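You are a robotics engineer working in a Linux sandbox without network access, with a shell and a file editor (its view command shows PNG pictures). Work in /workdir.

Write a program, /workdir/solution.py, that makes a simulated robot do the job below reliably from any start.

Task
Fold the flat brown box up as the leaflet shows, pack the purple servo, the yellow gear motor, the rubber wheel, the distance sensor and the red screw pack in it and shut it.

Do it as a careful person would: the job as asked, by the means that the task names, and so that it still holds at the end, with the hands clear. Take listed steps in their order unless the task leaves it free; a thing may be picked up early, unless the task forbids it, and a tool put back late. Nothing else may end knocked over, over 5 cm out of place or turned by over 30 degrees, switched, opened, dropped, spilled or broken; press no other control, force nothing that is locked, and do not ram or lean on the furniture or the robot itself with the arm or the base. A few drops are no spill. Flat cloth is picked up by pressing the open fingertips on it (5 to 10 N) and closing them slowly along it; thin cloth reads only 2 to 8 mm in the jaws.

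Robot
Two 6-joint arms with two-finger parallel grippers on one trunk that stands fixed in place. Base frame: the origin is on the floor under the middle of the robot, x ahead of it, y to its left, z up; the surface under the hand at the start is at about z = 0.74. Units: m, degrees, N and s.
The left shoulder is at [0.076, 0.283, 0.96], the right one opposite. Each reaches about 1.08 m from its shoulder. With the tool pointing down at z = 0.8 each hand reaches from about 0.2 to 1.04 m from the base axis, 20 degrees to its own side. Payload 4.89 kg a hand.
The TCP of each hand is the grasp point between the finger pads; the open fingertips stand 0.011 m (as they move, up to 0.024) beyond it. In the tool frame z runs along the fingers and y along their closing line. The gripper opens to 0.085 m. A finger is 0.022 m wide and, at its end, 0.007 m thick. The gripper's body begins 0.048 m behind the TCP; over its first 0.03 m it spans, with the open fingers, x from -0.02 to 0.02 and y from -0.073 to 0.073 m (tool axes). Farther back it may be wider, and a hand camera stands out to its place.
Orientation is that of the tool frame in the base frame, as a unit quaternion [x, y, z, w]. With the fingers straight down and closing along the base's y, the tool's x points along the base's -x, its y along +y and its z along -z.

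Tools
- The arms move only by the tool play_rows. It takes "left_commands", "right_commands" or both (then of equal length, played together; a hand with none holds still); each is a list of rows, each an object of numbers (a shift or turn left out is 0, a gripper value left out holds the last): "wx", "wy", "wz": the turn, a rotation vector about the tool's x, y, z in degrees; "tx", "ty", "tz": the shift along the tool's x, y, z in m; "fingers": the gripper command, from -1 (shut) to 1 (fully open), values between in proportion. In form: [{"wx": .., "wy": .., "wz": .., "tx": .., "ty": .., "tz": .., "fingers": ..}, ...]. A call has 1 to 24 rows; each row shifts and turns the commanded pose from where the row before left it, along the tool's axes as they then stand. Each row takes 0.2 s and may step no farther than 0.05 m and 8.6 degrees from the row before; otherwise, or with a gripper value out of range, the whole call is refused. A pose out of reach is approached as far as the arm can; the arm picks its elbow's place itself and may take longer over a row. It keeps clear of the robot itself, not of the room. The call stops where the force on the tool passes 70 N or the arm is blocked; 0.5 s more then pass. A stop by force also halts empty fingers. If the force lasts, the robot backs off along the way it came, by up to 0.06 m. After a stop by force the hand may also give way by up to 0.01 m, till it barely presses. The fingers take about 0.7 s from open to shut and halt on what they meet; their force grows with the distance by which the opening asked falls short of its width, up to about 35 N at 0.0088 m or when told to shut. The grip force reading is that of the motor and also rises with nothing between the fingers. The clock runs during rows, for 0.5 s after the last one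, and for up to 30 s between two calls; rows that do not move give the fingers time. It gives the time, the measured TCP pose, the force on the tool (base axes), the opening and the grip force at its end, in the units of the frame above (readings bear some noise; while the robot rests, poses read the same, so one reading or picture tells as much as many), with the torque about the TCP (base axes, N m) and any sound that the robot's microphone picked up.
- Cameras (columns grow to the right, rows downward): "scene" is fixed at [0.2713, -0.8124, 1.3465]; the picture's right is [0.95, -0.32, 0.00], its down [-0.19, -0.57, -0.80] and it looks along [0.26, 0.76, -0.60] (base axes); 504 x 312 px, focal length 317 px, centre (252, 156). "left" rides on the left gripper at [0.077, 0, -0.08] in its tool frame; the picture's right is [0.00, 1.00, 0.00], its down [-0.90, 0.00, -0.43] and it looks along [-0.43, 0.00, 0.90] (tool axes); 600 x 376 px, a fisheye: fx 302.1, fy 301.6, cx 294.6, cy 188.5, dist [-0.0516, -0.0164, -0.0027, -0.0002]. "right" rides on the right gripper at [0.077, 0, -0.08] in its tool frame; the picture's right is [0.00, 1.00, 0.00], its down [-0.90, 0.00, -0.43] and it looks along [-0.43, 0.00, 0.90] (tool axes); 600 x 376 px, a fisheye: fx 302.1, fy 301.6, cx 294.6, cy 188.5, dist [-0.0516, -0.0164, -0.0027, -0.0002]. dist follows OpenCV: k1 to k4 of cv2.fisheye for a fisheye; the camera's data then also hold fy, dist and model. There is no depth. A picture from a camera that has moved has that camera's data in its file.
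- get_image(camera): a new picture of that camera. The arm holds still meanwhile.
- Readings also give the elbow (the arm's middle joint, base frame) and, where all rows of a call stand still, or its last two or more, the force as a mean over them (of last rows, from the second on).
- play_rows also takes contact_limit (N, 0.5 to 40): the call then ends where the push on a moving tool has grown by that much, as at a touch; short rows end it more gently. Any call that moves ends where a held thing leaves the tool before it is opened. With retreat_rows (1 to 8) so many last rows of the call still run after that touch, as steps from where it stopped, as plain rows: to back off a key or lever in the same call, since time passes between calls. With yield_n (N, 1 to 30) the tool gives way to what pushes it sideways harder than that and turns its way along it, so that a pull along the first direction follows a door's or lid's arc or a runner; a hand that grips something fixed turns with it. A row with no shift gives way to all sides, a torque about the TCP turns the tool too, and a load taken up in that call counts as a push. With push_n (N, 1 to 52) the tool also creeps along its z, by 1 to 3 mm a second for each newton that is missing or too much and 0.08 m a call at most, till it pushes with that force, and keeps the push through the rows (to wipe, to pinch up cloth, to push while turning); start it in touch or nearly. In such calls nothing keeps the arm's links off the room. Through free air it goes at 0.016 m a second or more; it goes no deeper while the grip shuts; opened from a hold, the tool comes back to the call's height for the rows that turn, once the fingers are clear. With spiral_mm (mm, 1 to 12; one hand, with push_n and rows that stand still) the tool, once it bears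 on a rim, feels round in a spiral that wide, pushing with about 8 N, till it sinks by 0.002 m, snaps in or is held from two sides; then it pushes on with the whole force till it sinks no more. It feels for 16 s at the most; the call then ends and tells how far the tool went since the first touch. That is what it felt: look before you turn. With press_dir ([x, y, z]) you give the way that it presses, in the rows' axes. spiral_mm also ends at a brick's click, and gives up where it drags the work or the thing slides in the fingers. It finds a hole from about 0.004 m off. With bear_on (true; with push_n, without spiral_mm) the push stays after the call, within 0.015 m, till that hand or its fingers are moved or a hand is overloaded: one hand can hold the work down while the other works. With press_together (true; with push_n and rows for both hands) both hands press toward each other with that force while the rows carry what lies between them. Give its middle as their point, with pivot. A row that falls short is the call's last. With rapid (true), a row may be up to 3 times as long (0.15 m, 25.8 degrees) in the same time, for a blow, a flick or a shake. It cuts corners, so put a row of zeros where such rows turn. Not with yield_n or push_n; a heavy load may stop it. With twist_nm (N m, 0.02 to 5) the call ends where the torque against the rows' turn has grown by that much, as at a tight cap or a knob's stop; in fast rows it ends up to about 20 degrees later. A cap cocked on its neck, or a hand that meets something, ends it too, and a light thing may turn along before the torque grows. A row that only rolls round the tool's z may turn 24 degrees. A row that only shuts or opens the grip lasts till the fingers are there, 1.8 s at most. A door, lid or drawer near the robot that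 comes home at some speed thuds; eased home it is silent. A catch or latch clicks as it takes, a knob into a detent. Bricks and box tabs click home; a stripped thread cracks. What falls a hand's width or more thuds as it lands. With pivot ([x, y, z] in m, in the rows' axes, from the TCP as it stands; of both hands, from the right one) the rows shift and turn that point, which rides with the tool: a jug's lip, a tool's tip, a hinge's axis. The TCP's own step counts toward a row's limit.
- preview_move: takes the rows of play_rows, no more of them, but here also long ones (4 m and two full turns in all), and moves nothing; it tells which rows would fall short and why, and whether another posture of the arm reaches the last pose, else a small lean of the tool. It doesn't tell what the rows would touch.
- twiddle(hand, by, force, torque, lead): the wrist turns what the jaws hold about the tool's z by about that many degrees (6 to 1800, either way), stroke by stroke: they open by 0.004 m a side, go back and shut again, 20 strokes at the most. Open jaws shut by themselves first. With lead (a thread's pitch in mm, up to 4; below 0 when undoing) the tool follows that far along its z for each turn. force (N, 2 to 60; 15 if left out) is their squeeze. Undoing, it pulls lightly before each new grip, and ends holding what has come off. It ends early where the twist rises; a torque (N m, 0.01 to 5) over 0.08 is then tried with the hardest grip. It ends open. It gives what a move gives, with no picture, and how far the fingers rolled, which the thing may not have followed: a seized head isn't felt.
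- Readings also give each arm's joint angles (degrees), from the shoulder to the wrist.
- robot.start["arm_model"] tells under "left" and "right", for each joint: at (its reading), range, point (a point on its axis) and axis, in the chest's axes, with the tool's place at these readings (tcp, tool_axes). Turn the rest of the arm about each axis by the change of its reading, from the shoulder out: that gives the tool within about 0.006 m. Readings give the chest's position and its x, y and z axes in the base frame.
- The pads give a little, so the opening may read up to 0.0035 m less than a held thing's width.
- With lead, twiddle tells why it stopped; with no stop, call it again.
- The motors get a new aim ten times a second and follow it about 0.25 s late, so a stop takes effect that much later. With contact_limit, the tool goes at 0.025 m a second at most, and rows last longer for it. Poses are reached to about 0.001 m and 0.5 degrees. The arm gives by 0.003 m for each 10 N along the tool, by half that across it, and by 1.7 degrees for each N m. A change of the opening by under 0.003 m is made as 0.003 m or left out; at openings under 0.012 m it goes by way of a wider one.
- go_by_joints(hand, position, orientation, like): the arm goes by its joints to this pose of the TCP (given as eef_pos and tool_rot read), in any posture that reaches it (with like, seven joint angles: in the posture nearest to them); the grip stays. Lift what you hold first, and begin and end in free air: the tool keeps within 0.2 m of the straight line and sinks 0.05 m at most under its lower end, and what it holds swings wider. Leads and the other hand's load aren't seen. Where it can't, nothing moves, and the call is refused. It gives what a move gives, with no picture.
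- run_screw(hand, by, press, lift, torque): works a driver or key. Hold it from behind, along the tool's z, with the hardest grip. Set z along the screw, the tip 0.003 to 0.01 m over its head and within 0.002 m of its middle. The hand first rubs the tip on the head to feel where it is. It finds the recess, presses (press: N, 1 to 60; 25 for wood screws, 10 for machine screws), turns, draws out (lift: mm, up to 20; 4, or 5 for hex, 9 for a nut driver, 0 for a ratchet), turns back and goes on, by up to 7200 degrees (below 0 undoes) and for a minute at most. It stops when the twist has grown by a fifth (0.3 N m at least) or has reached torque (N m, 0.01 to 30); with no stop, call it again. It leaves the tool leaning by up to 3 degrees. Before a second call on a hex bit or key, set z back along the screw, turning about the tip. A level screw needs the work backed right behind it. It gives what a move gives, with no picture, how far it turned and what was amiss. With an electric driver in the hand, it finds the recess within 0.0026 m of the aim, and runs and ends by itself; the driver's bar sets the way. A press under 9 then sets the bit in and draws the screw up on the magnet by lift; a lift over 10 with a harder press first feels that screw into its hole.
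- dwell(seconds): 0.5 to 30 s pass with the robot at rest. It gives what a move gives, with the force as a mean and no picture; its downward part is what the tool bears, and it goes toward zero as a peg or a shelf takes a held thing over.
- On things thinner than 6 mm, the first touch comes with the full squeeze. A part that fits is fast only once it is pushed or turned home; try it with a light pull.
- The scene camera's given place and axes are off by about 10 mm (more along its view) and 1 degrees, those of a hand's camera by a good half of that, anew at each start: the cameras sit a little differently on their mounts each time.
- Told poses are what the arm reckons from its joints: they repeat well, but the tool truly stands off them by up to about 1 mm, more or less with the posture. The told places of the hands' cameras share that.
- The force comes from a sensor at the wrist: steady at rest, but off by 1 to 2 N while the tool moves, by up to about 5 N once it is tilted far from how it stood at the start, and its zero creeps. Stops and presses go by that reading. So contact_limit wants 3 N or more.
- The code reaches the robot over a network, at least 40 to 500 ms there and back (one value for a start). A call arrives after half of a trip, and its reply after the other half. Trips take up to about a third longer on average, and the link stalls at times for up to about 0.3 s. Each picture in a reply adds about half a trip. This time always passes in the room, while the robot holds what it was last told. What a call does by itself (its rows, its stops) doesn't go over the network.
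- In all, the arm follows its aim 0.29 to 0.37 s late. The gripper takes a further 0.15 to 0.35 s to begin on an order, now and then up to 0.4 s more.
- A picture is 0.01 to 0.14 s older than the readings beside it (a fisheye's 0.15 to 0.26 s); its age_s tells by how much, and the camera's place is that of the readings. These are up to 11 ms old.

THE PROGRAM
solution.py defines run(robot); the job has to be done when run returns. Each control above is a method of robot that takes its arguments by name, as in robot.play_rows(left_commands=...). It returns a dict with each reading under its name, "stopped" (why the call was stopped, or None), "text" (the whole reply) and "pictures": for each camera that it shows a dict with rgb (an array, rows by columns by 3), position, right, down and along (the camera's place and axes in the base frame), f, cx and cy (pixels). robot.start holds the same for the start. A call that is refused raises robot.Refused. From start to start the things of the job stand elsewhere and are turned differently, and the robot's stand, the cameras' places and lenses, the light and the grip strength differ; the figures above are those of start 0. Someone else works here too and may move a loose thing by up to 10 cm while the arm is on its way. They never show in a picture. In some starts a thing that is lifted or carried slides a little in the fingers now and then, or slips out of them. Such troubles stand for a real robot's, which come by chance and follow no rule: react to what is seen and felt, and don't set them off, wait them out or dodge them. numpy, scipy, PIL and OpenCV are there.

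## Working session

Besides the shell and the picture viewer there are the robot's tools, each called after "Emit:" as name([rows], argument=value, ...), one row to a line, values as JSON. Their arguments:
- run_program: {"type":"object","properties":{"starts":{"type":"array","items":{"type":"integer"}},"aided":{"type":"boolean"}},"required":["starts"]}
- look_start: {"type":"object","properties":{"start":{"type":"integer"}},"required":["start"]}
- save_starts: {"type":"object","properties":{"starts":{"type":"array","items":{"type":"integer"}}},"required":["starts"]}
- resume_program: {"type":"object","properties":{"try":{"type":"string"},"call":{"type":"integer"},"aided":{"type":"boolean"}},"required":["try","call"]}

Start 0 reads:
t: 0.0
left_eef_pos: [0.5433, 0.3406, 1.0511]
left_tool_rot: [0.0, 1.0, 0.0, 0.0]
left_force: [0.0, 0.0, 0.0]
left_ft_torque: [0.0, 0.0, 0.0]
left_finger_gap: 0.0853
left_grasp_force: 0.1
left_joint angles: [-6.5, -1.3, 0.0, 104.9, 103.6, 90.0, -6.6]
left_elbow: [0.0509, 0.4122, 1.3851]
right_eef_pos: [0.7056, -0.2653, 0.9945]
right_tool_rot: [0.0, 1.0, 0.0, 0.0]
right_force: [0.0, 0.0, 0.0]
right_ft_torque: [0.0, 0.0, 0.0]
right_finger_gap: 0.0853
right_grasp_force: 0.0
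right_joint angles: [1.8, 24.2, 0.0, 82.3, 106.5, 90.0, 1.8]
right_elbow: [0.2339, -0.4069, 1.348]
chest position: [-0.0001, -0.0001, 0.9599]
chest axes: [[1.0, 0.0, 0.0], [0.0, 1.0, 0.0], [0.0, 0.0, 1.0]]
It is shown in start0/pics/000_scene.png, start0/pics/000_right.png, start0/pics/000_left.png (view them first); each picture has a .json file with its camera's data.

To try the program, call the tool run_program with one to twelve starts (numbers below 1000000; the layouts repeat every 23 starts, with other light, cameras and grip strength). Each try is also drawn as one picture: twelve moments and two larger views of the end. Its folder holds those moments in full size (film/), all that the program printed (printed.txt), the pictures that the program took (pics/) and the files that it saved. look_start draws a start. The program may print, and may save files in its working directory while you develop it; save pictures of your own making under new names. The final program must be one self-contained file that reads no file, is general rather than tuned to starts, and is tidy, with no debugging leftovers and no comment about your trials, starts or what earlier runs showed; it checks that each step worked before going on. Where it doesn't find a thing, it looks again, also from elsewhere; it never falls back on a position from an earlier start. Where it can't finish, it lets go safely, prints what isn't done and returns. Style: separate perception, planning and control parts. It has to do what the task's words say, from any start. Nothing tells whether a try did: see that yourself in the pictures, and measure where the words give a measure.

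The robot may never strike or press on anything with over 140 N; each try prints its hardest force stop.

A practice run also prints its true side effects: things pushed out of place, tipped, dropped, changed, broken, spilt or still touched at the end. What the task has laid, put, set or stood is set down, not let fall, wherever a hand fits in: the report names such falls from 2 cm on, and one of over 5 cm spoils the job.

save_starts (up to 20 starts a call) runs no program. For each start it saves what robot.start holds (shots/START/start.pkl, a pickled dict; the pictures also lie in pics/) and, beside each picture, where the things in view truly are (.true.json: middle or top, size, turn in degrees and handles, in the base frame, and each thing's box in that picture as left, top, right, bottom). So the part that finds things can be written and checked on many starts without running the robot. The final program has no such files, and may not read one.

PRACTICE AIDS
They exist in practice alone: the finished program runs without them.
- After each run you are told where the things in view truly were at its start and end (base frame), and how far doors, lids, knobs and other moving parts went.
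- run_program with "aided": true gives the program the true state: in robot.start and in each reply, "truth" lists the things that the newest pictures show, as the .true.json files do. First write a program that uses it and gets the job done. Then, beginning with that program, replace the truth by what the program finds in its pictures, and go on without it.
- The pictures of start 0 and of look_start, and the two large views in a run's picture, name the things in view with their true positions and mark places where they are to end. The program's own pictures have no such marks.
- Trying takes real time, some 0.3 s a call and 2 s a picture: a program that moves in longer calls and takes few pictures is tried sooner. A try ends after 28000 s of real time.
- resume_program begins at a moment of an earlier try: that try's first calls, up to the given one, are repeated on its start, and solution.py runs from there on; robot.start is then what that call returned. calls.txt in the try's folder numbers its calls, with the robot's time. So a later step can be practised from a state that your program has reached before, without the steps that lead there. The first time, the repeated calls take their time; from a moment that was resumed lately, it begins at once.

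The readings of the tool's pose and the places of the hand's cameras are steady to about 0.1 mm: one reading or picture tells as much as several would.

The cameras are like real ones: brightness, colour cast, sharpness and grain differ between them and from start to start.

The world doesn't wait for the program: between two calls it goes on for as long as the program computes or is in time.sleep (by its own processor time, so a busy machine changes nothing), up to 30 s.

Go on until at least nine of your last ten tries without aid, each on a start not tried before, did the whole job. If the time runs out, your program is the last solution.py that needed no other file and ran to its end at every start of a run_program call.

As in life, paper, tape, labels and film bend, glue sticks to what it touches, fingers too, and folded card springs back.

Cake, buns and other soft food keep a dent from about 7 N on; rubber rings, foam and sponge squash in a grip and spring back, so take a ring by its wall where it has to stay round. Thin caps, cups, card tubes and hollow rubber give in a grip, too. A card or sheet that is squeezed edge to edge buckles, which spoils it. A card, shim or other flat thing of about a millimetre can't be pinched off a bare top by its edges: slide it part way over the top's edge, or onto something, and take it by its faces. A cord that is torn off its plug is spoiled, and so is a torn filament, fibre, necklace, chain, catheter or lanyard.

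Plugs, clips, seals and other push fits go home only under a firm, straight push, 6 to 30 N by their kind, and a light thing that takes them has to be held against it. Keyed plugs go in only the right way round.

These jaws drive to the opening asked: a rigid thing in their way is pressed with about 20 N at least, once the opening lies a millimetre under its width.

```bash
cd /workdir; ls -laR . | head -50; cat start0/pics/*.json; nproc; free -g; python3 -V
```

```text
.:
total 16
drwxr-xr-x  4 agent agent 4096 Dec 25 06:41 .
drwxr-xr-x 22 root  root  4096 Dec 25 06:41 ..
drwxr-xr-x  2 agent agent 4096 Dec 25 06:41 pics
drwxr-xr-x  3 agent agent 4096 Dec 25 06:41 start0

./pics:
total 8
drwxr-xr-x 2 agent agent 4096 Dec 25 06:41 .
drwxr-xr-x 4 agent agent 4096 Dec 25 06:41 ..

./start0:
total 12
drwxr-xr-x 3 agent agent 4096 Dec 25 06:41 .
drwxr-xr-x 4 agent agent 4096 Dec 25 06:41 ..
drwxr-xr-x 2 agent agent 4096 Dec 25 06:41 pics

./start0/pics:
total 816
drwxr-xr-x 2 agent agent   4096 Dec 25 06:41 .
drwxr-xr-x 3 agent agent   4096 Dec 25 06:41 ..
-rw-r--r-- 1 agent agent    276 Jan  1  1970 000_left.json
-rw-r--r-- 1 agent agent 271576 Jan  1  1970 000_left.png
-rw-r--r-- 1 agent agent    276 Jan  1  1970 000_right.json
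-rw-r--r-- 1 agent agent 275418 Jan  1  1970 000_right.png
-rw-r--r-- 1 agent agent    197 Jan  1  1970 000_scene.json
-rw-r--r-- 1 agent agent 261599 Jan  1  1970 000_scene.png
{"position": [0.4662, 0.3395, 1.1312], "right": [0.0009, 1.0, -0.0013], "down": [0.9027, -0.0003, 0.4301], "along": [0.4301, -0.0015, -0.9027], "f": 302.1, "cx": 294.6, "cy": 188.5, "fy": 301.6, "dist": [-0.0516, -0.0164, -0.0027, -0.0002], "model": "fisheye", "age_s": 0.235}{"position": [0.6268, -0.2644, 1.0742], "right": [0.0003, 1.0, -0.0011], "down": [0.9029, 0.0002, 0.4298], "along": [0.4298, -0.0012, -0.9029], "f": 302.1, "cx": 294.6, "cy": 188.5, "fy": 301.6, "dist": [-0.0516, -0.0164, -0.0027, -0.0002], "model": "fisheye", "age_s": 0.191}{"position": [0.2713, -0.8124, 1.3465], "right": [0.9468, -0.3217, 0.0], "down": [-0.1934, -0.5693, -0.799], "along": [0.257, 0.7565, -0.6013], "f": 316.7, "cx": 252.0, "cy": 156.0, "age_s": 0.089}2
               total        used        free      shared  buff/cache   available
Mem:               3           0           3           0           0           3
Swap:              0           0           0
Python 3.13.15
```

View /workdir/start0/pics/000_scene.png

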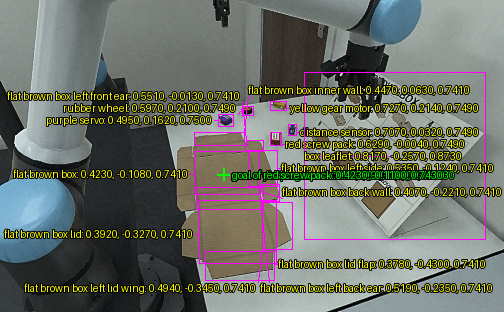

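View /workdir/start0/pics/000_right.png

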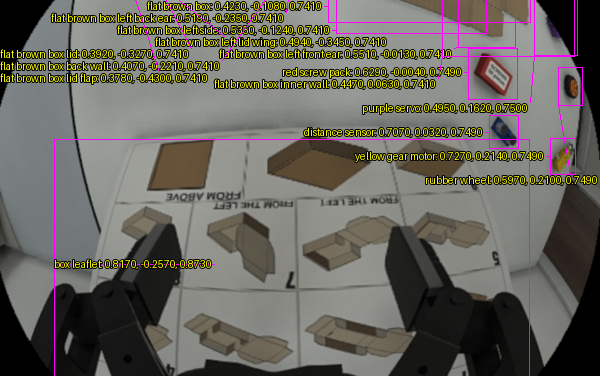

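View /workdir/start0/pics/000_left.png

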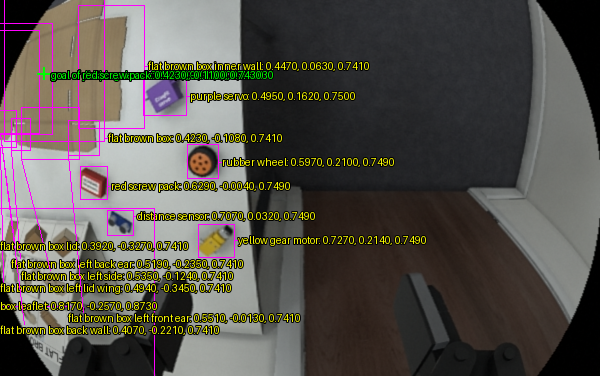

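Emit:
save_starts(starts=[0,1,2,3,4,5,6,7,8,9,10,11,12,13,14,15,16,17,18,19])

```text
shots/0: start.pkl, pics/000_scene.true.json, pics/000_right.true.json, pics/000_left.true.json
shots/1: start.pkl, pics/000_scene.true.json, pics/000_right.true.json, pics/000_left.true.json
shots/2: start.pkl, pics/000_scene.true.json, pics/000_right.true.json, pics/000_left.true.json
shots/3: start.pkl, pics/000_scene.true.json, pics/000_right.true.json, pics/000_left.true.json
shots/4: start.pkl, pics/000_scene.true.json, pics/000_right.true.json, pics/000_left.true.json
shots/5: start.pkl, pics/000_scene.true.json, pics/000_right.true.json, pics/000_left.true.json
shots/6: start.pkl, pics/000_scene.true.json, pics/000_right.true.json, pics/000_left.true.json
shots/7: start.pkl, pics/000_scene.true.json, pics/000_right.true.json, pics/000_left.true.json
shots/8: start.pkl, pics/000_scene.true.json, pics/000_right.true.json, pics/000_left.true.json
shots/9: start.pkl, pics/000_scene.true.json, pics/000_right.true.json, pics/000_left.true.json
shots/10: start.pkl, pics/000_scene.true.json, pics/000_right.true.json, pics/000_left.true.json
shots/11: start.pkl, pics/000_scene.true.json, pics/000_right.true.json, pics/000_left.true.json
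shots/12: start.pkl, pics/000_scene.true.json, pics/000_right.true.json, pics/000_left.true.json
shots/13: start.pkl, pics/000_scene.true.json, pics/000_right.true.json, pics/000_left.true.json
shots/14: start.pkl, pics/000_scene.true.json, pics/000_right.true.json, pics/000_left.true.json
shots/15: start.pkl, pics/000_scene.true.json, pics/000_right.true.json, pics/000_left.true.json
shots/16: start.pkl, pics/000_scene.true.json, pics/000_right.true.json, pics/000_left.true.json
shots/17: start.pkl, pics/000_scene.true.json, pics/000_right.true.json, pics/000_left.true.json
shots/18: start.pkl, pics/000_scene.true.json, pics/000_right.true.json, pics/000_left.true.json
shots/19: start.pkl, pics/000_scene.true.json, pics/000_right.true.json, pics/000_left.true.json
```

Emit:
save_starts(starts=[20,21,22])

```text
shots/20: start.pkl, pics/000_scene.true.json, pics/000_right.true.json, pics/000_left.true.json
shots/21: start.pkl, pics/000_scene.true.json, pics/000_right.true.json, pics/000_left.true.json
shots/22: start.pkl, pics/000_scene.true.json, pics/000_right.true.json, pics/000_left.true.json
```

```bash
cd /workdir; ls -R shots/0; cat shots/0/pics/000_scene.true.json; echo; python3 -c "
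import pickle
d=pickle.load(open('shots/0/start.pkl','rb'))
for k,v in d.items():
    if k=='pictures':
        for c,p in v.items(): print(c,{a:(b if a!='rgb' else b.shape) for a,b in p.items()})
    else: print(k,':',v)
"; pip list 2>/dev/null
```

```text
shots/0:
pics
start.pkl

shots/0/pics:
000_left.json
000_left.png
000_left.true.json
000_right.json
000_right.png
000_right.true.json
000_scene.json
000_scene.png
000_scene.true.json
{"time_s": 0.0, "things": [{"name": "flat brown box", "centre": [0.423, -0.108, 0.741], "size": [0.173, 0.173, 0.003], "yaw": 172.0, "tilt": 0, "foot_top_z": [0.74, 0.743], "box": [194, 151, 259, 194]}, {"name": "purple servo", "centre": [0.495, 0.162, 0.75], "size": [0.054, 0.042, 0.02], "yaw": 114.0, "tilt": 0, "foot_top_z": [0.74, 0.76], "box": [218, 114, 233, 126]}, {"name": "flat brown box inside", "top": [0.423, -0.11, 0.743], "size": [0.146, 0.136], "yaw": 172.0}, {"name": "yellow gear motor", "centre": [0.727, 0.214, 0.749], "size": [0.065, 0.036, 0.019], "yaw": 131.0, "tilt": 0, "foot_top_z": [0.74, 0.759], "box": [270, 101, 286, 110]}, {"name": "rubber wheel", "centre": [0.597, 0.21, 0.749], "size": [0.041, 0.041, 0.018], "yaw": 67.0, "tilt": 0, "foot_top_z": [0.74, 0.758], "box": [242, 106, 253, 115]}, {"name": "distance sensor", "centre": [0.707, 0.032, 0.749], "size": [0.046, 0.022, 0.018], "yaw": -121.0, "tilt": 0, "foot_top_z": [0.74, 0.758], "box": [288, 124, 296, 135]}, {"name": "red screw pack", "centre": [0.629, -0.004, 0.749], "size": [0.052, 0.034, 0.018], "yaw": 67.0, "tilt": 0, "foot_top_z": [0.74, 0.758], "box": [270, 132, 281, 145]}, {"name": "box leaflet", "centre": [0.817, -0.257, 0.873], "size": [0.42, 0.193, 0.265], "yaw": -87.0, "tilt": 0, "foot_top_z": [0.74, 1.005], "box": [304, 72, 485, 239]}, {"name": "flat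 brown box left back ear", "centre": [0.519, -0.235, 0.741], "handles": [[0.506, -0.256, 0.741]], "moves": "turns", "axis": [-0.99, 0.14, 0.0], "pivot": [0.524, -0.206, 0.741], "now": 0.0, "shut_open": [90.0, 0.0], "box": [260, 184, 279, 201]}, {"name": "flat brown box left side", "centre": [0.535, -0.124, 0.741], "moves": "turns", "axis": [-0.14, -0.99, 0.0], "pivot": [0.509, -0.12, 0.741], "now": -0.0, "shut_open": [90.0, 0.0], "box": [248, 150, 277, 186]}, {"name": "flat brown box left lid wing", "centre": [0.494, -0.345, 0.741], "handles": [[0.508, -0.36, 0.741]], "moves": "turns", "axis": [-0.14, -0.99, 0.0], "pivot": [0.474, -0.339, 0.741], "now": 0.0, "shut_open": [90.0, 0.0], "box": [262, 202, 292, 249]}, {"name": "flat brown box left front ear", "centre": [0.551, -0.013, 0.741], "handles": [[0.543, 0.011, 0.741]], "moves": "turns", "axis": [0.99, -0.14, 0.0], "pivot": [0.547, -0.042, 0.741], "now": -0.0, "shut_open": [90.0, 0.0], "box": [246, 140, 263, 151]}, {"name": "flat brown box back wall", "centre": [0.407, -0.221, 0.741], "moves": "turns", "axis": [-0.99, 0.14, 0.0], "pivot": [0.411, -0.194, 0.741], "now": -0.0, "shut_open": [90.0, 0.0], "box": [196, 187, 263, 209]}, {"name": "flat brown box lid", "centre": [0.392, -0.327, 0.741], "moves": "turns", "axis": [-0.99, 0.14, 0.0], "pivot": [0.404, -0.247, 0.741], "now": 0.0, "shut_open": [90.0, 0.0], "box": [199, 200, 276, 263]}, {"name": "flat brown box inner wall", "centre": [0.447, 0.063, 0.741], "handles": [[0.45, 0.081, 0.741]], "moves": "turns", "axis": [0.99, -0.14, 0.0], "pivot": [0.443, 0.037, 0.741], "now": -0.0, "shut_open": [90.0, 0.0], "box": [194, 132, 244, 145]}, {"name": "flat brown box lid flap", "centre": [0.378, -0.43, 0.741], "handles": [[0.376, -0.445, 0.741]], "moves": "turns", "axis": [-0.99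, 0.14, 0.0], "pivot": [0.381, -0.408, 0.741], "now": 0.0, "shut_open": [90.0, 0.0], "box": [205, 251, 274, 280]}]}
stopped : None
text : t: 0.0
left_eef_pos: [0.5433, 0.3406, 1.0511]
left_tool_rot: [0.0, 1.0, 0.0, 0.0]
left_force: [0.0, 0.0, 0.0]
left_ft_torque: [0.0, 0.0, 0.0]
left_finger_gap: 0.0853
left_grasp_force: 0.1
left_joint angles: [-6.5, -1.3, 0.0, 104.9, 103.6, 90.0, -6.6]
left_elbow: [0.0509, 0.4122, 1.3851]
right_eef_pos: [0.7056, -0.2653, 0.9945]
right_tool_rot: [0.0, 1.0, 0.0, 0.0]
right_force: [0.0, 0.0, 0.0]
right_ft_torque: [0.0, 0.0, 0.0]
right_finger_gap: 0.0853
right_grasp_force: 0.0
right_joint angles: [1.8, 24.2, 0.0, 82.3, 106.5, 90.0, 1.8]
right_elbow: [0.2339, -0.4069, 1.348]
chest position: [-0.0001, -0.0001, 0.9599]
chest axes: [[1.0, 0.0, 0.0], [0.0, 1.0, 0.0], [0.0, 0.0, 1.0]]
t : 0.0
left_eef_pos : [0.5433, 0.3406, 1.0511]
left_tool_rot : [0.0, 1.0, 0.0, 0.0]
left_force : [0.0, 0.0, 0.0]
left_ft_torque : [0.0, 0.0, 0.0]
left_finger_gap : 0.0853
left_grasp_force : 0.1
left_joint angles : [-6.5, -1.3, 0.0, 104.9, 103.6, 90.0, -6.6]
left_elbow : [0.0509, 0.4122, 1.3851]
right_eef_pos : [0.7056, -0.2653, 0.9945]
right_tool_rot : [0.0, 1.0, 0.0, 0.0]
right_force : [0.0, 0.0, 0.0]
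right_ft_torque : [0.0, 0.0, 0.0]
right_finger_gap : 0.0853
right_grasp_force : 0.0
right_joint angles : [1.8, 24.2, 0.0, 82.3, 106.5, 90.0, 1.8]
right_elbow : [0.2339, -0.4069, 1.348]
chest position : [-0.0001, -0.0001, 0.9599]
chest axes : [[1.0, 0.0, 0.0], [0.0, 1.0, 0.0], [0.0, 0.0, 1.0]]
scene {'position': array([ 0.2713, -0.8124,  1.3465]), 'right': array([ 0.9468, -0.3217,  0.    ]), 'down': array([-0.1934, -0.5693, -0.799 ]), 'along': array([ 0.257 ,  0.7565, -0.6013]), 'f': 316.7, 'cx': 252.0, 'cy': 156.0, 'age_s': 0.089, 'rgb': (312, 504, 3)}
right {'position': array([ 0.6268, -0.2644,  1.0742]), 'right': array([ 3.0e-04,  1.0e+00, -1.1e-03]), 'down': array([9.029e-01, 2.000e-04, 4.298e-01]), 'along': array([ 0.4298, -0.0012, -0.9029]), 'f': 302.1, 'cx': 294.6, 'cy': 188.5, 'fy': 301.6, 'dist': array([-0.0516, -0.0164, -0.0027, -0.0002]), 'model': 'fisheye', 'age_s': 0.191, 'rgb': (376, 600, 3)}
left {'position': array([0.4662, 0.3395, 1.1312]), 'right': array([ 9.0e-04,  1.0e+00, -1.3e-03]), 'down': array([ 9.027e-01, -3.000e-04,  4.301e-01]), 'along': array([ 0.4301, -0.0015, -0.9027]), 'f': 302.1, 'cx': 294.6, 'cy': 188.5, 'fy': 301.6, 'dist': array([-0.0516, -0.0164, -0.0027, -0.0002]), 'model': 'fisheye', 'age_s': 0.235, 'rgb': (376, 600, 3)}
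arm_model : {'left': {'at': [-6.53, -1.35, 0.0, 104.91, 103.58, 89.99, -6.55], 'range': [[-170.0, 170.0], [-95.0, 112.0], [0.0, 0.0], [2.0, 164.0], [-66.0, 273.0], [-170.0, 170.0], [-175.0, 175.0]], 'point': [[0.06, 0.42, 0.0], [0.0757, 0.2829, 0.0], [0.0757, 0.2829, 0.0], [0.0509, 0.4119, 0.4249], [0.4295, 0.4553, 0.333], [0.4439, 0.3291, 0.333], [0.5433, 0.3404, 0.233]], 'axis': [[0.0, 0.0, -1.0], [-0.1138, 0.9935, 0.0], [0.0, 0.0, 0.0], [-0.1138, 0.9935, 0.0], [0.1138, -0.9935, 0.0], [0.9935, 0.1138, 0.0004], [-0.0004, 0.0002, 1.0]], 'slides': [False, False, False, False, False, False, False], 'tcp': [0.5434, 0.3404, 0.091], 'tool_axes': [[-1.0, 0.0004, -0.0004], [0.0004, 1.0, -0.0002], [0.0004, -0.0002, -1.0]]}, 'right': {'at': [1.82, 24.19, 0.0, 82.29, 106.49, 90.0, 1.82], 'range': [[-170.0, 170.0], [-95.0, 112.0], [0.0, 0.0], [2.0, 164.0], [-66.0, 273.0], [-170.0, 170.0], [-175.0, 175.0]], 'point': [[0.06, -0.42, 0.0], [0.0556, -0.2821, 0.0], [0.0556, -0.2821, 0.0], [0.2339, -0.4075, 0.3877], [0.6096, -0.3955, 0.2764], [0.6055, -0.2686, 0.2764], [0.7055, -0.2654, 0.1764]], 'axis': [[0.0, 0.0, 1.0], [-0.0317, 0.9995, 0.0], [0.0, 0.0, 0.0], [-0.0317, 0.9995, 0.0], [0.0317, -0.9995, 0.0], [-0.9995, -0.0317, -0.0001], [0.0001, 0.0001, -1.0]], 'slides': [False, False, False, False, False, False, False], 'tcp': [0.7055, -0.2654, 0.0344], 'tool_axes': [[-1.0, 0.0, -0.0001], [0.0, 1.0, 0.0001], [0.0001, 0.0001, -1.0]]}}
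```

```bash
cd /workdir; python3 -c "
import json
for s in range(23):
    allt={}
    for c in ['scene','left','right']:
        d=json.load(open(f'shots/{s}/pics/000_{c}.true.json'))
        for t in d['things']: allt[t['name']]=t
    b=allt['flat brown box']
    print(s,'box',b['centre'],b['size'],b['yaw'], 'leaf',allt['box leaflet']['centre'][:2],allt['box leaflet']['yaw'], [ (n.split()[-1],allt[n]['centre'][:2],allt[n]['yaw']) for n in ['purple servo','yellow gear motor','rubber wheel','distance sensor','red screw pack'] if n in allt], len(allt))
"
python3 -c "
from PIL import Image
W=Image.new('RGB',(504*4,312*3))
for i in range(12):
    W.paste(Image.open(f'shots/{i}/pics/000_scene.png'),((i%4)*504,(i//4)*312))
W.save('/tmp/m.png')
"; python3 -c "import numpy, scipy, cv2, PIL; print(numpy.__version__, scipy.__version__, cv2.__version__, PIL.__version__)"; python3 -c "import matplotlib"; python3 -c "import mujoco"
```

```text
0 box [0.423, -0.108, 0.741] [0.173, 0.173, 0.003] 172.0 leaf [0.817, -0.257] -87.0 [('servo', [0.495, 0.162], 114.0), ('motor', [0.727, 0.214], 131.0), ('wheel', [0.597, 0.21], 67.0), ('sensor', [0.707, 0.032], -121.0), ('pack', [0.629, -0.004], 67.0)] 16
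1 box [0.432, -0.228, 0.741] [0.173, 0.173, 0.003] -176.0 leaf [0.781, -0.47] -84.0 [('servo', [0.319, 0.013], -12.0), ('motor', [0.402, 0.032], -97.0), ('wheel', [0.552, 0.039], 135.0), ('sensor', [0.652, -0.05], -29.0), ('pack', [0.643, -0.203], -178.0)] 16
2.3.5 1.16.1 4.12.0 12.3.0Traceback (most recent call last):
  File "<string>", line 9, in <module>
    print(s,'box',b['centre'],b['size'],b['yaw'], 'leaf',allt['box leaflet']['centre'][:2],allt['box leaflet']['yaw'], [ (n.split()[-1],allt[n]['centre'][:2],allt[n]['yaw']) for n in ['purple servo','yellow gear motor','rubber wheel','distance sensor','red screw pack'] if n in allt], len(allt))
                                                         ~~~~^^^^^^^^^^^^^^^
KeyError: 'box leaflet'
Traceback (most recent call last):
  File "<string>", line 1, in <module>
    import matplotlib
ModuleNotFoundError: No module named 'matplotlib'
```

View /tmp/m.png

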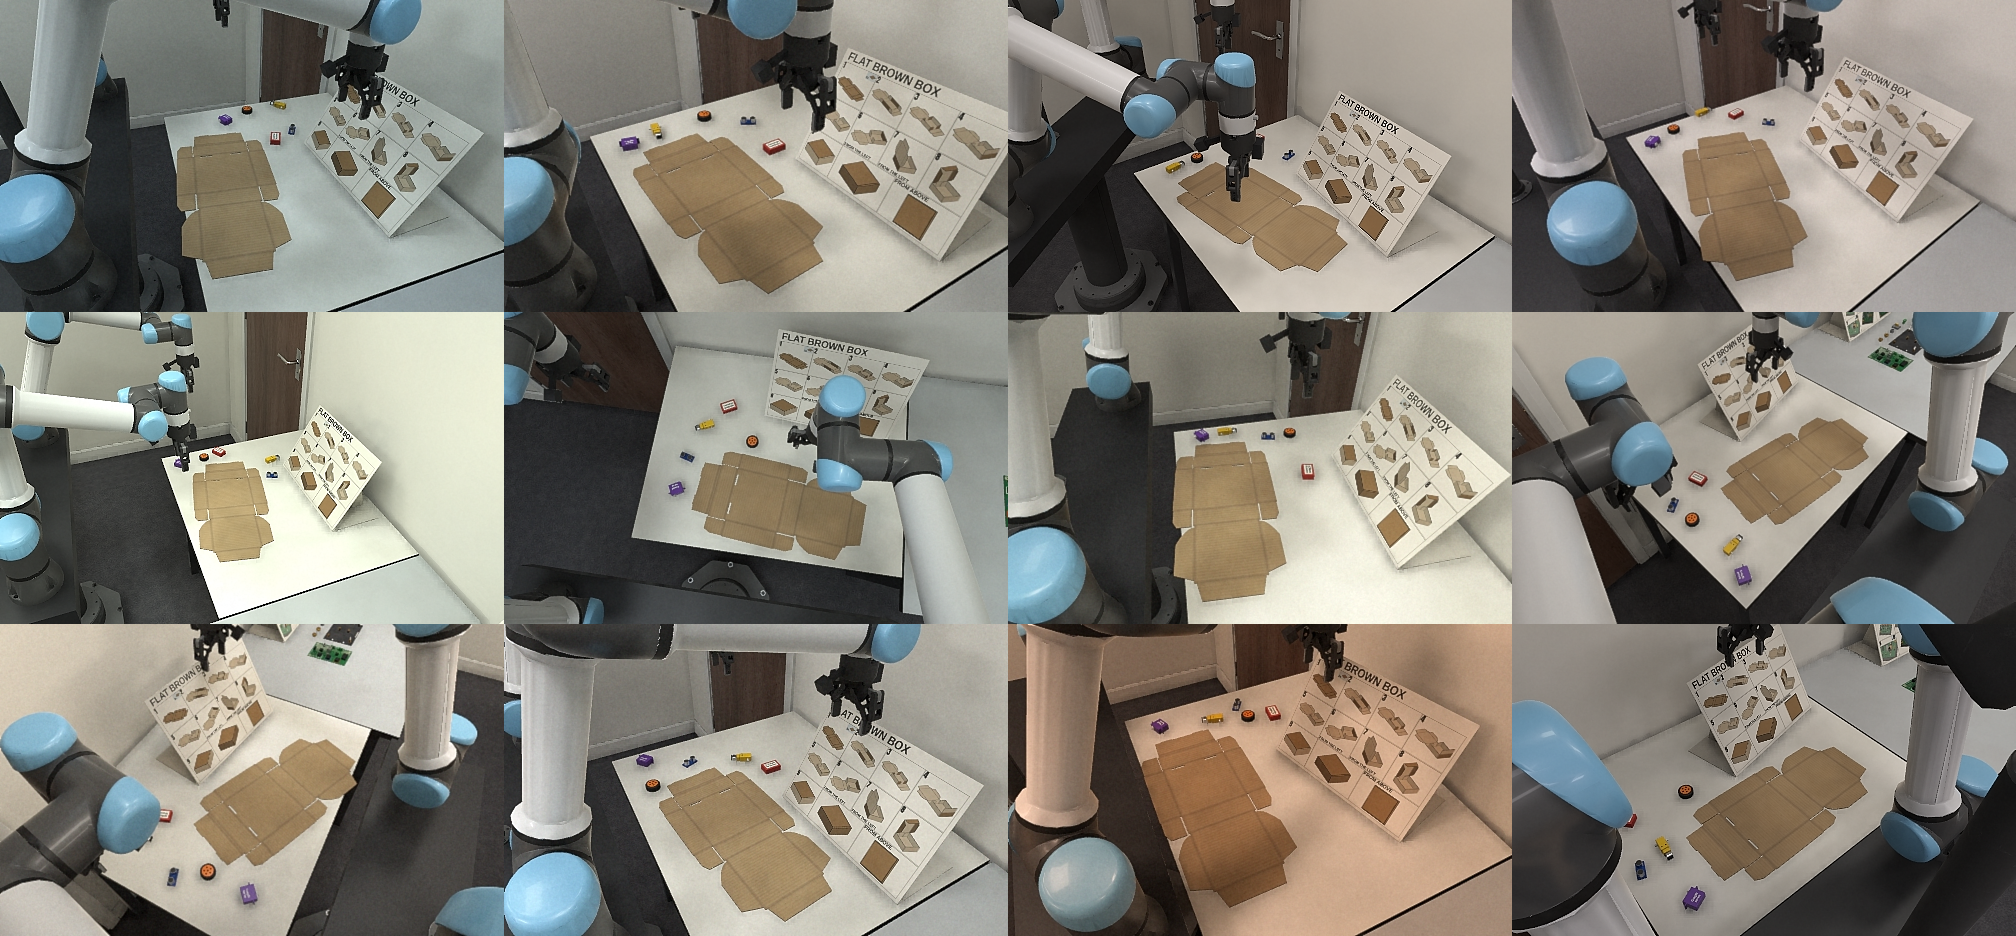

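```bash
cd /workdir; cat > /tmp/l.py <<'E'
import json,pickle,numpy as np
for s in range(23):
    allt={}
    for c in ['scene','left','right']:
        d=json.load(open(f'shots/{s}/pics/000_{c}.true.json'))
        for t in d['things']: allt[t['name']]=t
    b=allt['flat brown box']
    st=pickle.load(open(f'shots/{s}/start.pkl','rb'))
    L=allt.get('box leaflet')
    print(s,'box',b['centre'],b['size'],b['yaw'], 'leaf',L and (L['centre'][:2],L['yaw']),'L',st['left_eef_pos'],'R',st['right_eef_pos'],st['chest position'])
    print('     ',[ (n.split()[-1],allt[n]['centre'][:2],allt[n]['yaw'],allt[n]['size']) for n in ['purple servo','yellow gear motor','rubber wheel','distance sensor','red screw pack'] if n in allt], len(allt))
    print('     ',[n for n in allt if not n.startswith('flat brown') and n not in ['purple servo','yellow gear motor','rubber wheel','distance sensor','red screw pack','box leaflet']], allt.get('flat brown box inside'))
E
python3 /tmp/l.py
python3 -c "
from PIL import Image
W=Image.new('RGB',(504*4,312*3))
for i in range(12,23):
    W.paste(Image.open(f'shots/{i}/pics/000_scene.png'),((i%4)*504,((i-12)//4)*312))
W.save('/tmp/m.png')
"
```

```text
0 box [0.423, -0.108, 0.741] [0.173, 0.173, 0.003] 172.0 leaf ([0.817, -0.257], -87.0) L [0.5433, 0.3406, 1.0511] R [0.7056, -0.2653, 0.9945] [-0.0001, -0.0001, 0.9599]
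      [('servo', [0.495, 0.162], 114.0, [0.054, 0.042, 0.02]), ('motor', [0.727, 0.214], 131.0, [0.065, 0.036, 0.019]), ('wheel', [0.597, 0.21], 67.0, [0.041, 0.041, 0.018]), ('sensor', [0.707, 0.032], -121.0, [0.046, 0.022, 0.018]), ('pack', [0.629, -0.004], 67.0, [0.052, 0.034, 0.018])] 16
      [] {'name': 'flat brown box inside', 'top': [0.423, -0.11, 0.743], 'size': [0.146, 0.136], 'yaw': 172.0}
1 box [0.432, -0.228, 0.741] [0.173, 0.173, 0.003] -176.0 leaf ([0.781, -0.47], -84.0) L [0.5541, 0.083, 1.0493] R [0.5325, -0.4566, 1.011] [0.0001, 0.0, 0.9601]
      [('servo', [0.319, 0.013], -12.0, [0.054, 0.042, 0.02]), ('motor', [0.402, 0.032], -97.0, [0.065, 0.036, 0.019]), ('wheel', [0.552, 0.039], 135.0, [0.041, 0.041, 0.018]), ('sensor', [0.652, -0.05], -29.0, [0.046, 0.022, 0.018]), ('pack', [0.643, -0.203], -178.0, [0.052, 0.034, 0.018])] 16
      [] {'name': 'flat brown box inside', 'top': [0.432, -0.23, 0.743], 'size': [0.146, 0.136], 'yaw': -176.0}
2 box [0.632, -0.138, 0.741] [0.173, 0.173, 0.003] -123.0 leaf None L [0.5178, 0.2149, 1.0745] R [0.6943, -0.3712, 0.9806] [-0.0001, 0.0, 0.9598]
      [('servo', [0.573, 0.095], 143.0, [0.054, 0.042, 0.02]), ('motor', [0.389, -0.02], 55.0, [0.065, 0.036, 0.019]), ('wheel', [0.444, 0.041], -108.0, [0.041, 0.041, 0.018]), ('sensor', [0.752, 0.115], 61.0, [0.046, 0.022, 0.018]), ('pack', [0.625, 0.193], -120.0, [0.052, 0.034, 0.018])] 16
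      [] {'name': 'flat brown box inside', 'top': [0.634, -0.139, 0.743], 'size': [0.146, 0.136], 'yaw': -123.0}
3 box [0.437, -0.19, 0.741] [0.173, 0.173, 0.003] 160.0 leaf ([0.786, -0.393], -94.0) L [0.6016, 0.2199, 0.9908] R [0.5629, -0.295, 1.0481] [-0.0001, -0.0, 0.9599]
      [('servo', [0.299, 0.079], -141.0, [0.054, 0.042, 0.02]), ('motor', [0.526, 0.159], 7.0, [0.065, 0.036, 0.019]), ('wheel', [0.384, 0.111], -125.0, [0.041, 0.041, 0.018]), ('sensor', [0.684, -0.036], -44.0, [0.046, 0.022, 0.018]), ('pack', [0.616, 0.077], -167.0, [0.052, 0.034, 0.018])] 16
      [] {'name': 'flat brown box inside', 'top': [0.437, -0.191, 0.743], 'size': [0.146, 0.136], 'yaw': 160.0}
4 box [0.739, -0.155, 0.741] [0.173, 0.173, 0.003] 168.0 leaf None L [0.7062, 0.2813, 1.0062] R [0.5527, -0.2571, 1.0122] [-0.0001, 0.0001, 0.9601]
      [('servo', [0.604, 0.093], -44.0, [0.054, 0.042, 0.02]), ('motor', [0.983, -0.015], 12.0, [0.065, 0.036, 0.019]), ('wheel', [0.709, 0.099], -69.0, [0.041, 0.041, 0.018]), ('sensor', [0.938, -0.117], -22.0, [0.046, 0.022, 0.018]), ('pack', [0.782, 0.116], -60.0, [0.052, 0.034, 0.018])] 16
      [] {'name': 'flat brown box inside', 'top': [0.738, -0.157, 0.743], 'size': [0.146, 0.136], 'yaw': 168.0}
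5 box [0.46, -0.107, 0.741] [0.173, 0.173, 0.003] 175.0 leaf ([0.829, -0.309], -95.0) L [0.6353, 0.3411, 1.0651] R [0.5776, -0.2398, 0.9957] [0.0001, 0.0, 0.96]
      [('servo', [0.454, 0.155], 118.0, [0.054, 0.042, 0.02]), ('motor', [0.686, 0.105], 116.0, [0.065, 0.036, 0.019]), ('wheel', [0.651, -0.064], 118.0, [0.041, 0.041, 0.018]), ('sensor', [0.569, 0.145], -106.0, [0.046, 0.022, 0.018]), ('pack', [0.767, 0.035], 118.0, [0.052, 0.034, 0.018])] 16
      [] {'name': 'flat brown box inside', 'top': [0.46, -0.108, 0.743], 'size': [0.146, 0.136], 'yaw': 175.0}
6 box [0.364, -0.032, 0.741] [0.173, 0.173, 0.003] 175.0 leaf ([0.805, -0.186], -91.0) L [0.6463, 0.3659, 1.0555] R [0.5577, -0.0638, 1.0535] [-0.0001, 0.0, 0.96]
      [('servo', [0.323, 0.213], 119.0, [0.054, 0.042, 0.02]), ('motor', [0.414, 0.222], -1.0, [0.065, 0.036, 0.019]), ('wheel', [0.62, 0.165], -113.0, [0.041, 0.041, 0.018]), ('sensor', [0.545, 0.166], -15.0, [0.046, 0.022, 0.018]), ('pack', [0.615, -0.037], -104.0, [0.052, 0.034, 0.018])] 16
      ['door lever'] {'name': 'flat brown box inside', 'top': [0.364, -0.033, 0.743], 'size': [0.146, 0.136], 'yaw': 175.0}
7 box [0.494, -0.218, 0.741] [0.173, 0.173, 0.003] 171.0 leaf ([0.829, -0.413], -81.0) L [0.5261, 0.1945, 1.041] R [0.6859, -0.3318, 0.9845] [-0.0001, -0.0002, 0.96]
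      [('servo', [0.347, 0.114], 153.0, [0.054, 0.042, 0.02]), ('motor', [0.431, 0.073], -85.0, [0.065, 0.036, 0.019]), ('wheel', [0.577, 0.101], 137.0, [0.041, 0.041, 0.018]), ('sensor', [0.662, 0.108], 122.0, [0.046, 0.022, 0.018]), ('pack', [0.68, -0.008], -166.0, [0.052, 0.034, 0.018])] 16
      [] {'name': 'flat brown box inside', 'top': [0.493, -0.22, 0.743], 'size': [0.146, 0.136], 'yaw': 171.0}
8 box [0.44, -0.162, 0.741] [0.173, 0.173, 0.003] 157.0 leaf ([0.713, -0.357], -98.0) L [0.572, 0.2028, 1.025] R [0.7098, -0.3745, 1.03] [-0.0002, 0.0002, 0.9599]
      [('servo', [0.355, 0.093], 132.0, [0.054, 0.042, 0.02]), ('motor', [0.698, 0.088], -170.0, [0.065, 0.036, 0.019]), ('wheel', [0.478, 0.092], -9.0, [0.041, 0.041, 0.018]), ('sensor', [0.553, 0.143], -68.0, [0.046, 0.022, 0.018]), ('pack', [0.684, 0.007], 21.0, [0.052, 0.034, 0.018])] 16
      [] {'name': 'flat brown box inside', 'top': [0.439, -0.164, 0.743], 'size': [0.146, 0.136], 'yaw': 157.0}
9 box [0.449, -0.127, 0.741] [0.173, 0.173, 0.003] -174.0 leaf ([0.729, -0.348], -86.0) L [0.6371, 0.2688, 0.9756] R [0.6806, -0.2956, 1.0472] [-0.0, 0.0001, 0.9603]
      [('servo', [0.331, 0.21], -54.0, [0.054, 0.042, 0.02]), ('motor', [0.604, 0.076], 154.0, [0.065, 0.036, 0.019]), ('wheel', [0.312, 0.073], 165.0, [0.041, 0.041, 0.018]), ('sensor', [0.451, 0.137], -159.0, [0.046, 0.022, 0.018]), ('pack', [0.661, -0.015], -1.0, [0.052, 0.034, 0.018])] 16
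      ['door lever'] {'name': 'flat brown box inside', 'top': [0.449, -0.129, 0.743], 'size': [0.146, 0.136], 'yaw': -174.0}
10 box [0.322, -0.077, 0.741] [0.173, 0.173, 0.003] 179.0 leaf ([0.699, -0.22], -74.0) L [0.6459, 0.4397, 1.0722] R [0.6342, -0.0829, 1.0017] [0.0, 0.0001, 0.9601]
      [('servo', [0.274, 0.184], 111.0, [0.054, 0.042, 0.02]), ('motor', [0.432, 0.153], 166.0, [0.065, 0.036, 0.019]), ('wheel', [0.536, 0.118], -12.0, [0.041, 0.041, 0.018]), ('sensor', [0.527, 0.188], 56.0, [0.046, 0.022, 0.018]), ('pack', [0.612, 0.099], 82.0, [0.052, 0.034, 0.018])] 16
      ['door lever', 'door'] {'name': 'flat brown box inside', 'top': [0.322, -0.078, 0.743], 'size': [0.146, 0.136], 'yaw': 179.0}
11 box [0.4, -0.16, 0.741] [0.173, 0.173, 0.003] -178.0 leaf ([0.708, -0.365], -76.0) L [0.6302, 0.3215, 1.0383] R [0.6318, -0.2836, 1.0685] [-0.0, 0.0001, 0.9601]
      [('servo', [0.317, 0.118], -63.0, [0.054, 0.042, 0.02]), ('motor', [0.473, 0.101], 174.0, [0.065, 0.036, 0.019]), ('wheel', [0.602, -0.039], -151.0, [0.041, 0.041, 0.018]), ('sensor', [0.46, 0.175], -20.0, [0.046, 0.022, 0.018]), ('pack', [0.62, 0.137], 42.0, [0.052, 0.034, 0.018])] 15
      [] {'name': 'flat brown box inside', 'top': [0.4, -0.161, 0.743], 'size': [0.146, 0.136], 'yaw': -178.0}
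12 box [0.438, -0.157, 0.741] [0.173, 0.173, 0.003] 165.0 leaf ([0.827, -0.313], -86.0) L [0.5959, 0.2105, 1.0508] R [0.6122, -0.1882, 1.0115] [0.0002, -0.0, 0.96]
      [('servo', [0.497, 0.144], -21.0, [0.054, 0.042, 0.02]), ('motor', [0.709, -0.033], 47.0, [0.065, 0.036, 0.019]), ('wheel', [0.599, 0.062], 18.0, [0.041, 0.041, 0.018]), ('sensor', [0.617, 0.17], -25.0, [0.046, 0.022, 0.018]), ('pack', [0.691, 0.053], -166.0, [0.052, 0.034, 0.018])] 16
      [] {'name': 'flat brown box inside', 'top': [0.437, -0.158, 0.743], 'size': [0.146, 0.136], 'yaw': 165.0}
13 box [0.47, -0.079, 0.741] [0.173, 0.173, 0.003] 175.0 leaf ([0.742, -0.321], -90.0) L [0.692, 0.4145, 1.0359] R [0.5451, -0.1288, 0.9878] [0.0001, 0.0003, 0.9602]
      [('servo', [0.475, 0.191], 64.0, [0.054, 0.042, 0.02]), ('motor', [0.332, 0.11], -148.0, [0.065, 0.036, 0.019]), ('wheel', [0.554, 0.172], -102.0, [0.041, 0.041, 0.018]), ('sensor', [0.689, 0.067], -23.0, [0.046, 0.022, 0.018]), ('pack', [0.647, 0.138], -177.0, [0.052, 0.034, 0.018])] 16
      ['door lever'] {'name': 'flat brown box inside', 'top': [0.47, -0.081, 0.743], 'size': [0.146, 0.136], 'yaw': 175.0}
14 box [0.484, -0.104, 0.741] [0.173, 0.173, 0.003] -171.0 leaf ([0.797, -0.369], -87.0) L [0.5567, 0.2761, 1.0565] R [0.6281, -0.197, 0.9805] [-0.0, -0.0001, 0.9601]
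      [('servo', [0.376, 0.144], -121.0, [0.054, 0.042, 0.02]), ('motor', [0.446, 0.158], -82.0, [0.065, 0.036, 0.019]), ('wheel', [0.663, 0.051], 17.0, [0.041, 0.041, 0.018]), ('sensor', [0.721, -0.106], -45.0, [0.046, 0.022, 0.018]), ('pack', [0.563, 0.155], 103.0, [0.052, 0.034, 0.018])] 16
      [] {'name': 'flat brown box inside', 'top': [0.484, -0.106, 0.743], 'size': [0.146, 0.136], 'yaw': -171.0}
15 box [0.4, -0.164, 0.741] [0.173, 0.173, 0.003] -179.0 leaf ([0.724, -0.359], -77.0) L [0.6014, 0.2134, 1.0809] R [0.6906, -0.3542, 1.0137] [-0.0002, -0.0, 0.9602]
      [('servo', [0.257, 0.113], -67.0, [0.054, 0.042, 0.02]), ('motor', [0.647, 0.106], 78.0, [0.065, 0.036, 0.019]), ('wheel', [0.453, 0.151], -132.0, [0.041, 0.041, 0.018]), ('sensor', [0.577, 0.147], -40.0, [0.046, 0.022, 0.018]), ('pack', [0.64, -0.045], 106.0, [0.052, 0.034, 0.018])] 16
      ['door lever'] {'name': 'flat brown box inside', 'top': [0.4, -0.166, 0.743], 'size': [0.146, 0.136], 'yaw': -179.0}
16 box [0.444, -0.041, 0.741] [0.173, 0.173, 0.003] 166.0 leaf ([0.813, -0.274], -96.0) L [0.5632, 0.3989, 0.973] R [0.5307, -0.18, 0.9961] [-0.0002, -0.0001, 0.9599]
      [('servo', [0.425, 0.252], -133.0, [0.054, 0.042, 0.02]), ('motor', [0.648, 0.013], 12.0, [0.065, 0.036, 0.019]), ('wheel', [0.683, 0.082], 46.0, [0.041, 0.041, 0.018]), ('sensor', [0.77, 0.067], 134.0, [0.046, 0.022, 0.018]), ('pack', [0.664, 0.211], 32.0, [0.052, 0.034, 0.018])] 16
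      [] {'name': 'flat brown box inside', 'top': [0.444, -0.043, 0.743], 'size': [0.146, 0.136], 'yaw': 166.0}
17 box [0.369, -0.162, 0.741] [0.173, 0.173, 0.003] 167.0 leaf ([0.686, -0.358], -76.0) L [0.7056, 0.2523, 1.0065] R [0.6647, -0.3557, 1.0042] [-0.0001, 0.0, 0.9599]
      [('servo', [0.266, 0.148], 18.0, [0.054, 0.042, 0.02]), ('motor', [0.259, 0.062], 152.0, [0.065, 0.036, 0.019]), ('wheel', [0.687, 0.069], 57.0, [0.041, 0.041, 0.018]), ('sensor', [0.59, -0.072], -54.0, [0.046, 0.022, 0.018]), ('pack', [0.501, 0.164], -111.0, [0.052, 0.034, 0.018])] 15
      ['door lever'] {'name': 'flat brown box inside', 'top': [0.368, -0.164, 0.743], 'size': [0.146, 0.136], 'yaw': 167.0}
18 box [0.651, -0.154, 0.741] [0.173, 0.173, 0.003] -103.0 leaf None L [0.7003, 0.3168, 0.9789] R [0.5264, -0.193, 1.0792] [0.0, 0.0, 0.9599]
      [('servo', [0.424, 0.001], 129.0, [0.054, 0.042, 0.02]), ('motor', [0.506, 0.108], -153.0, [0.065, 0.036, 0.019]), ('wheel', [0.387, -0.052], -146.0, [0.041, 0.041, 0.018]), ('sensor', [0.634, 0.138], -124.0, [0.046, 0.022, 0.018]), ('pack', [0.571, 0.218], 144.0, [0.052, 0.034, 0.018])] 16
      ['door lever'] {'name': 'flat brown box inside', 'top': [0.653, -0.155, 0.743], 'size': [0.146, 0.136], 'yaw': -103.0}
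19 box [0.395, -0.163, 0.741] [0.173, 0.173, 0.003] 166.0 leaf ([0.637, -0.346], -95.0) L [0.6561, 0.4049, 0.9925] R [0.5428, -0.1401, 1.0743] [0.0, 0.0001, 0.9602]
      [('servo', [0.494, 0.146], 19.0, [0.054, 0.042, 0.02]), ('motor', [0.368, 0.157], -20.0, [0.065, 0.036, 0.019]), ('wheel', [0.646, 0.122], -114.0, [0.041, 0.041, 0.018]), ('sensor', [0.566, 0.162], 142.0, [0.046, 0.022, 0.018]), ('pack', [0.5, 0.071], -171.0, [0.052, 0.034, 0.018])] 16
      ['door lever', 'door'] {'name': 'flat brown box inside', 'top': [0.395, -0.164, 0.743], 'size': [0.146, 0.136], 'yaw': 166.0}
20 box [0.414, -0.138, 0.741] [0.173, 0.173, 0.003] 165.0 leaf ([0.754, -0.295], -80.0) L [0.6752, 0.3091, 1.009] R [0.5893, -0.2653, 1.0122] [0.0, 0.0, 0.96]
      [('servo', [0.328, 0.112], 115.0, [0.054, 0.042, 0.02]), ('motor', [0.633, 0.139], -6.0, [0.065, 0.036, 0.019]), ('wheel', [0.65, 0.042], 78.0, [0.041, 0.041, 0.018]), ('sensor', [0.507, 0.106], -4.0, [0.046, 0.022, 0.018]), ('pack', [0.431, 0.125], -164.0, [0.052, 0.034, 0.018])] 16
      ['door lever'] {'name': 'flat brown box inside', 'top': [0.414, -0.14, 0.743], 'size': [0.146, 0.136], 'yaw': 165.0}
21 box [0.482, -0.203, 0.741] [0.173, 0.173, 0.003] -173.0 leaf ([0.77, -0.306], -101.0) L [0.6825, 0.2768, 1.0399] R [0.6483, -0.2493, 1.0684] [-0.0001, 0.0, 0.96]
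      [('servo', [0.432, 0.091], -166.0, [0.054, 0.042, 0.02]), ('motor', [0.67, 0.01], -45.0, [0.065, 0.036, 0.019]), ('wheel', [0.608, 0.229], -177.0, [0.041, 0.041, 0.018]), ('sensor', [0.529, 0.066], -101.0, [0.046, 0.022, 0.018]), ('pack', [0.58, 0.146], 147.0, [0.052, 0.034, 0.018])] 16
      ['door lever'] {'name': 'flat brown box inside', 'top': [0.482, -0.204, 0.743], 'size': [0.146, 0.136], 'yaw': -173.0}
22 box [0.443, -0.217, 0.741] [0.173, 0.173, 0.003] -159.0 leaf None L [0.5553, 0.0776, 1.0691] R [0.4845, -0.3867, 0.9997] [0.0, -0.0001, 0.96]
      [('servo', [0.295, -0.002], -138.0, [0.054, 0.042, 0.02]), ('motor', [0.431, 0.053], 179.0, [0.065, 0.036, 0.019]), ('wheel', [0.675, 0.075], 85.0, [0.041, 0.041, 0.018]), ('sensor', [0.661, -0.182], -77.0, [0.046, 0.022, 0.018]), ('pack', [0.701, -0.094], 68.0, [0.052, 0.034, 0.018])] 16
      [] {'name': 'flat brown box inside', 'top': [0.444, -0.218, 0.743], 'size': [0.146, 0.136], 'yaw': -159.0}
```

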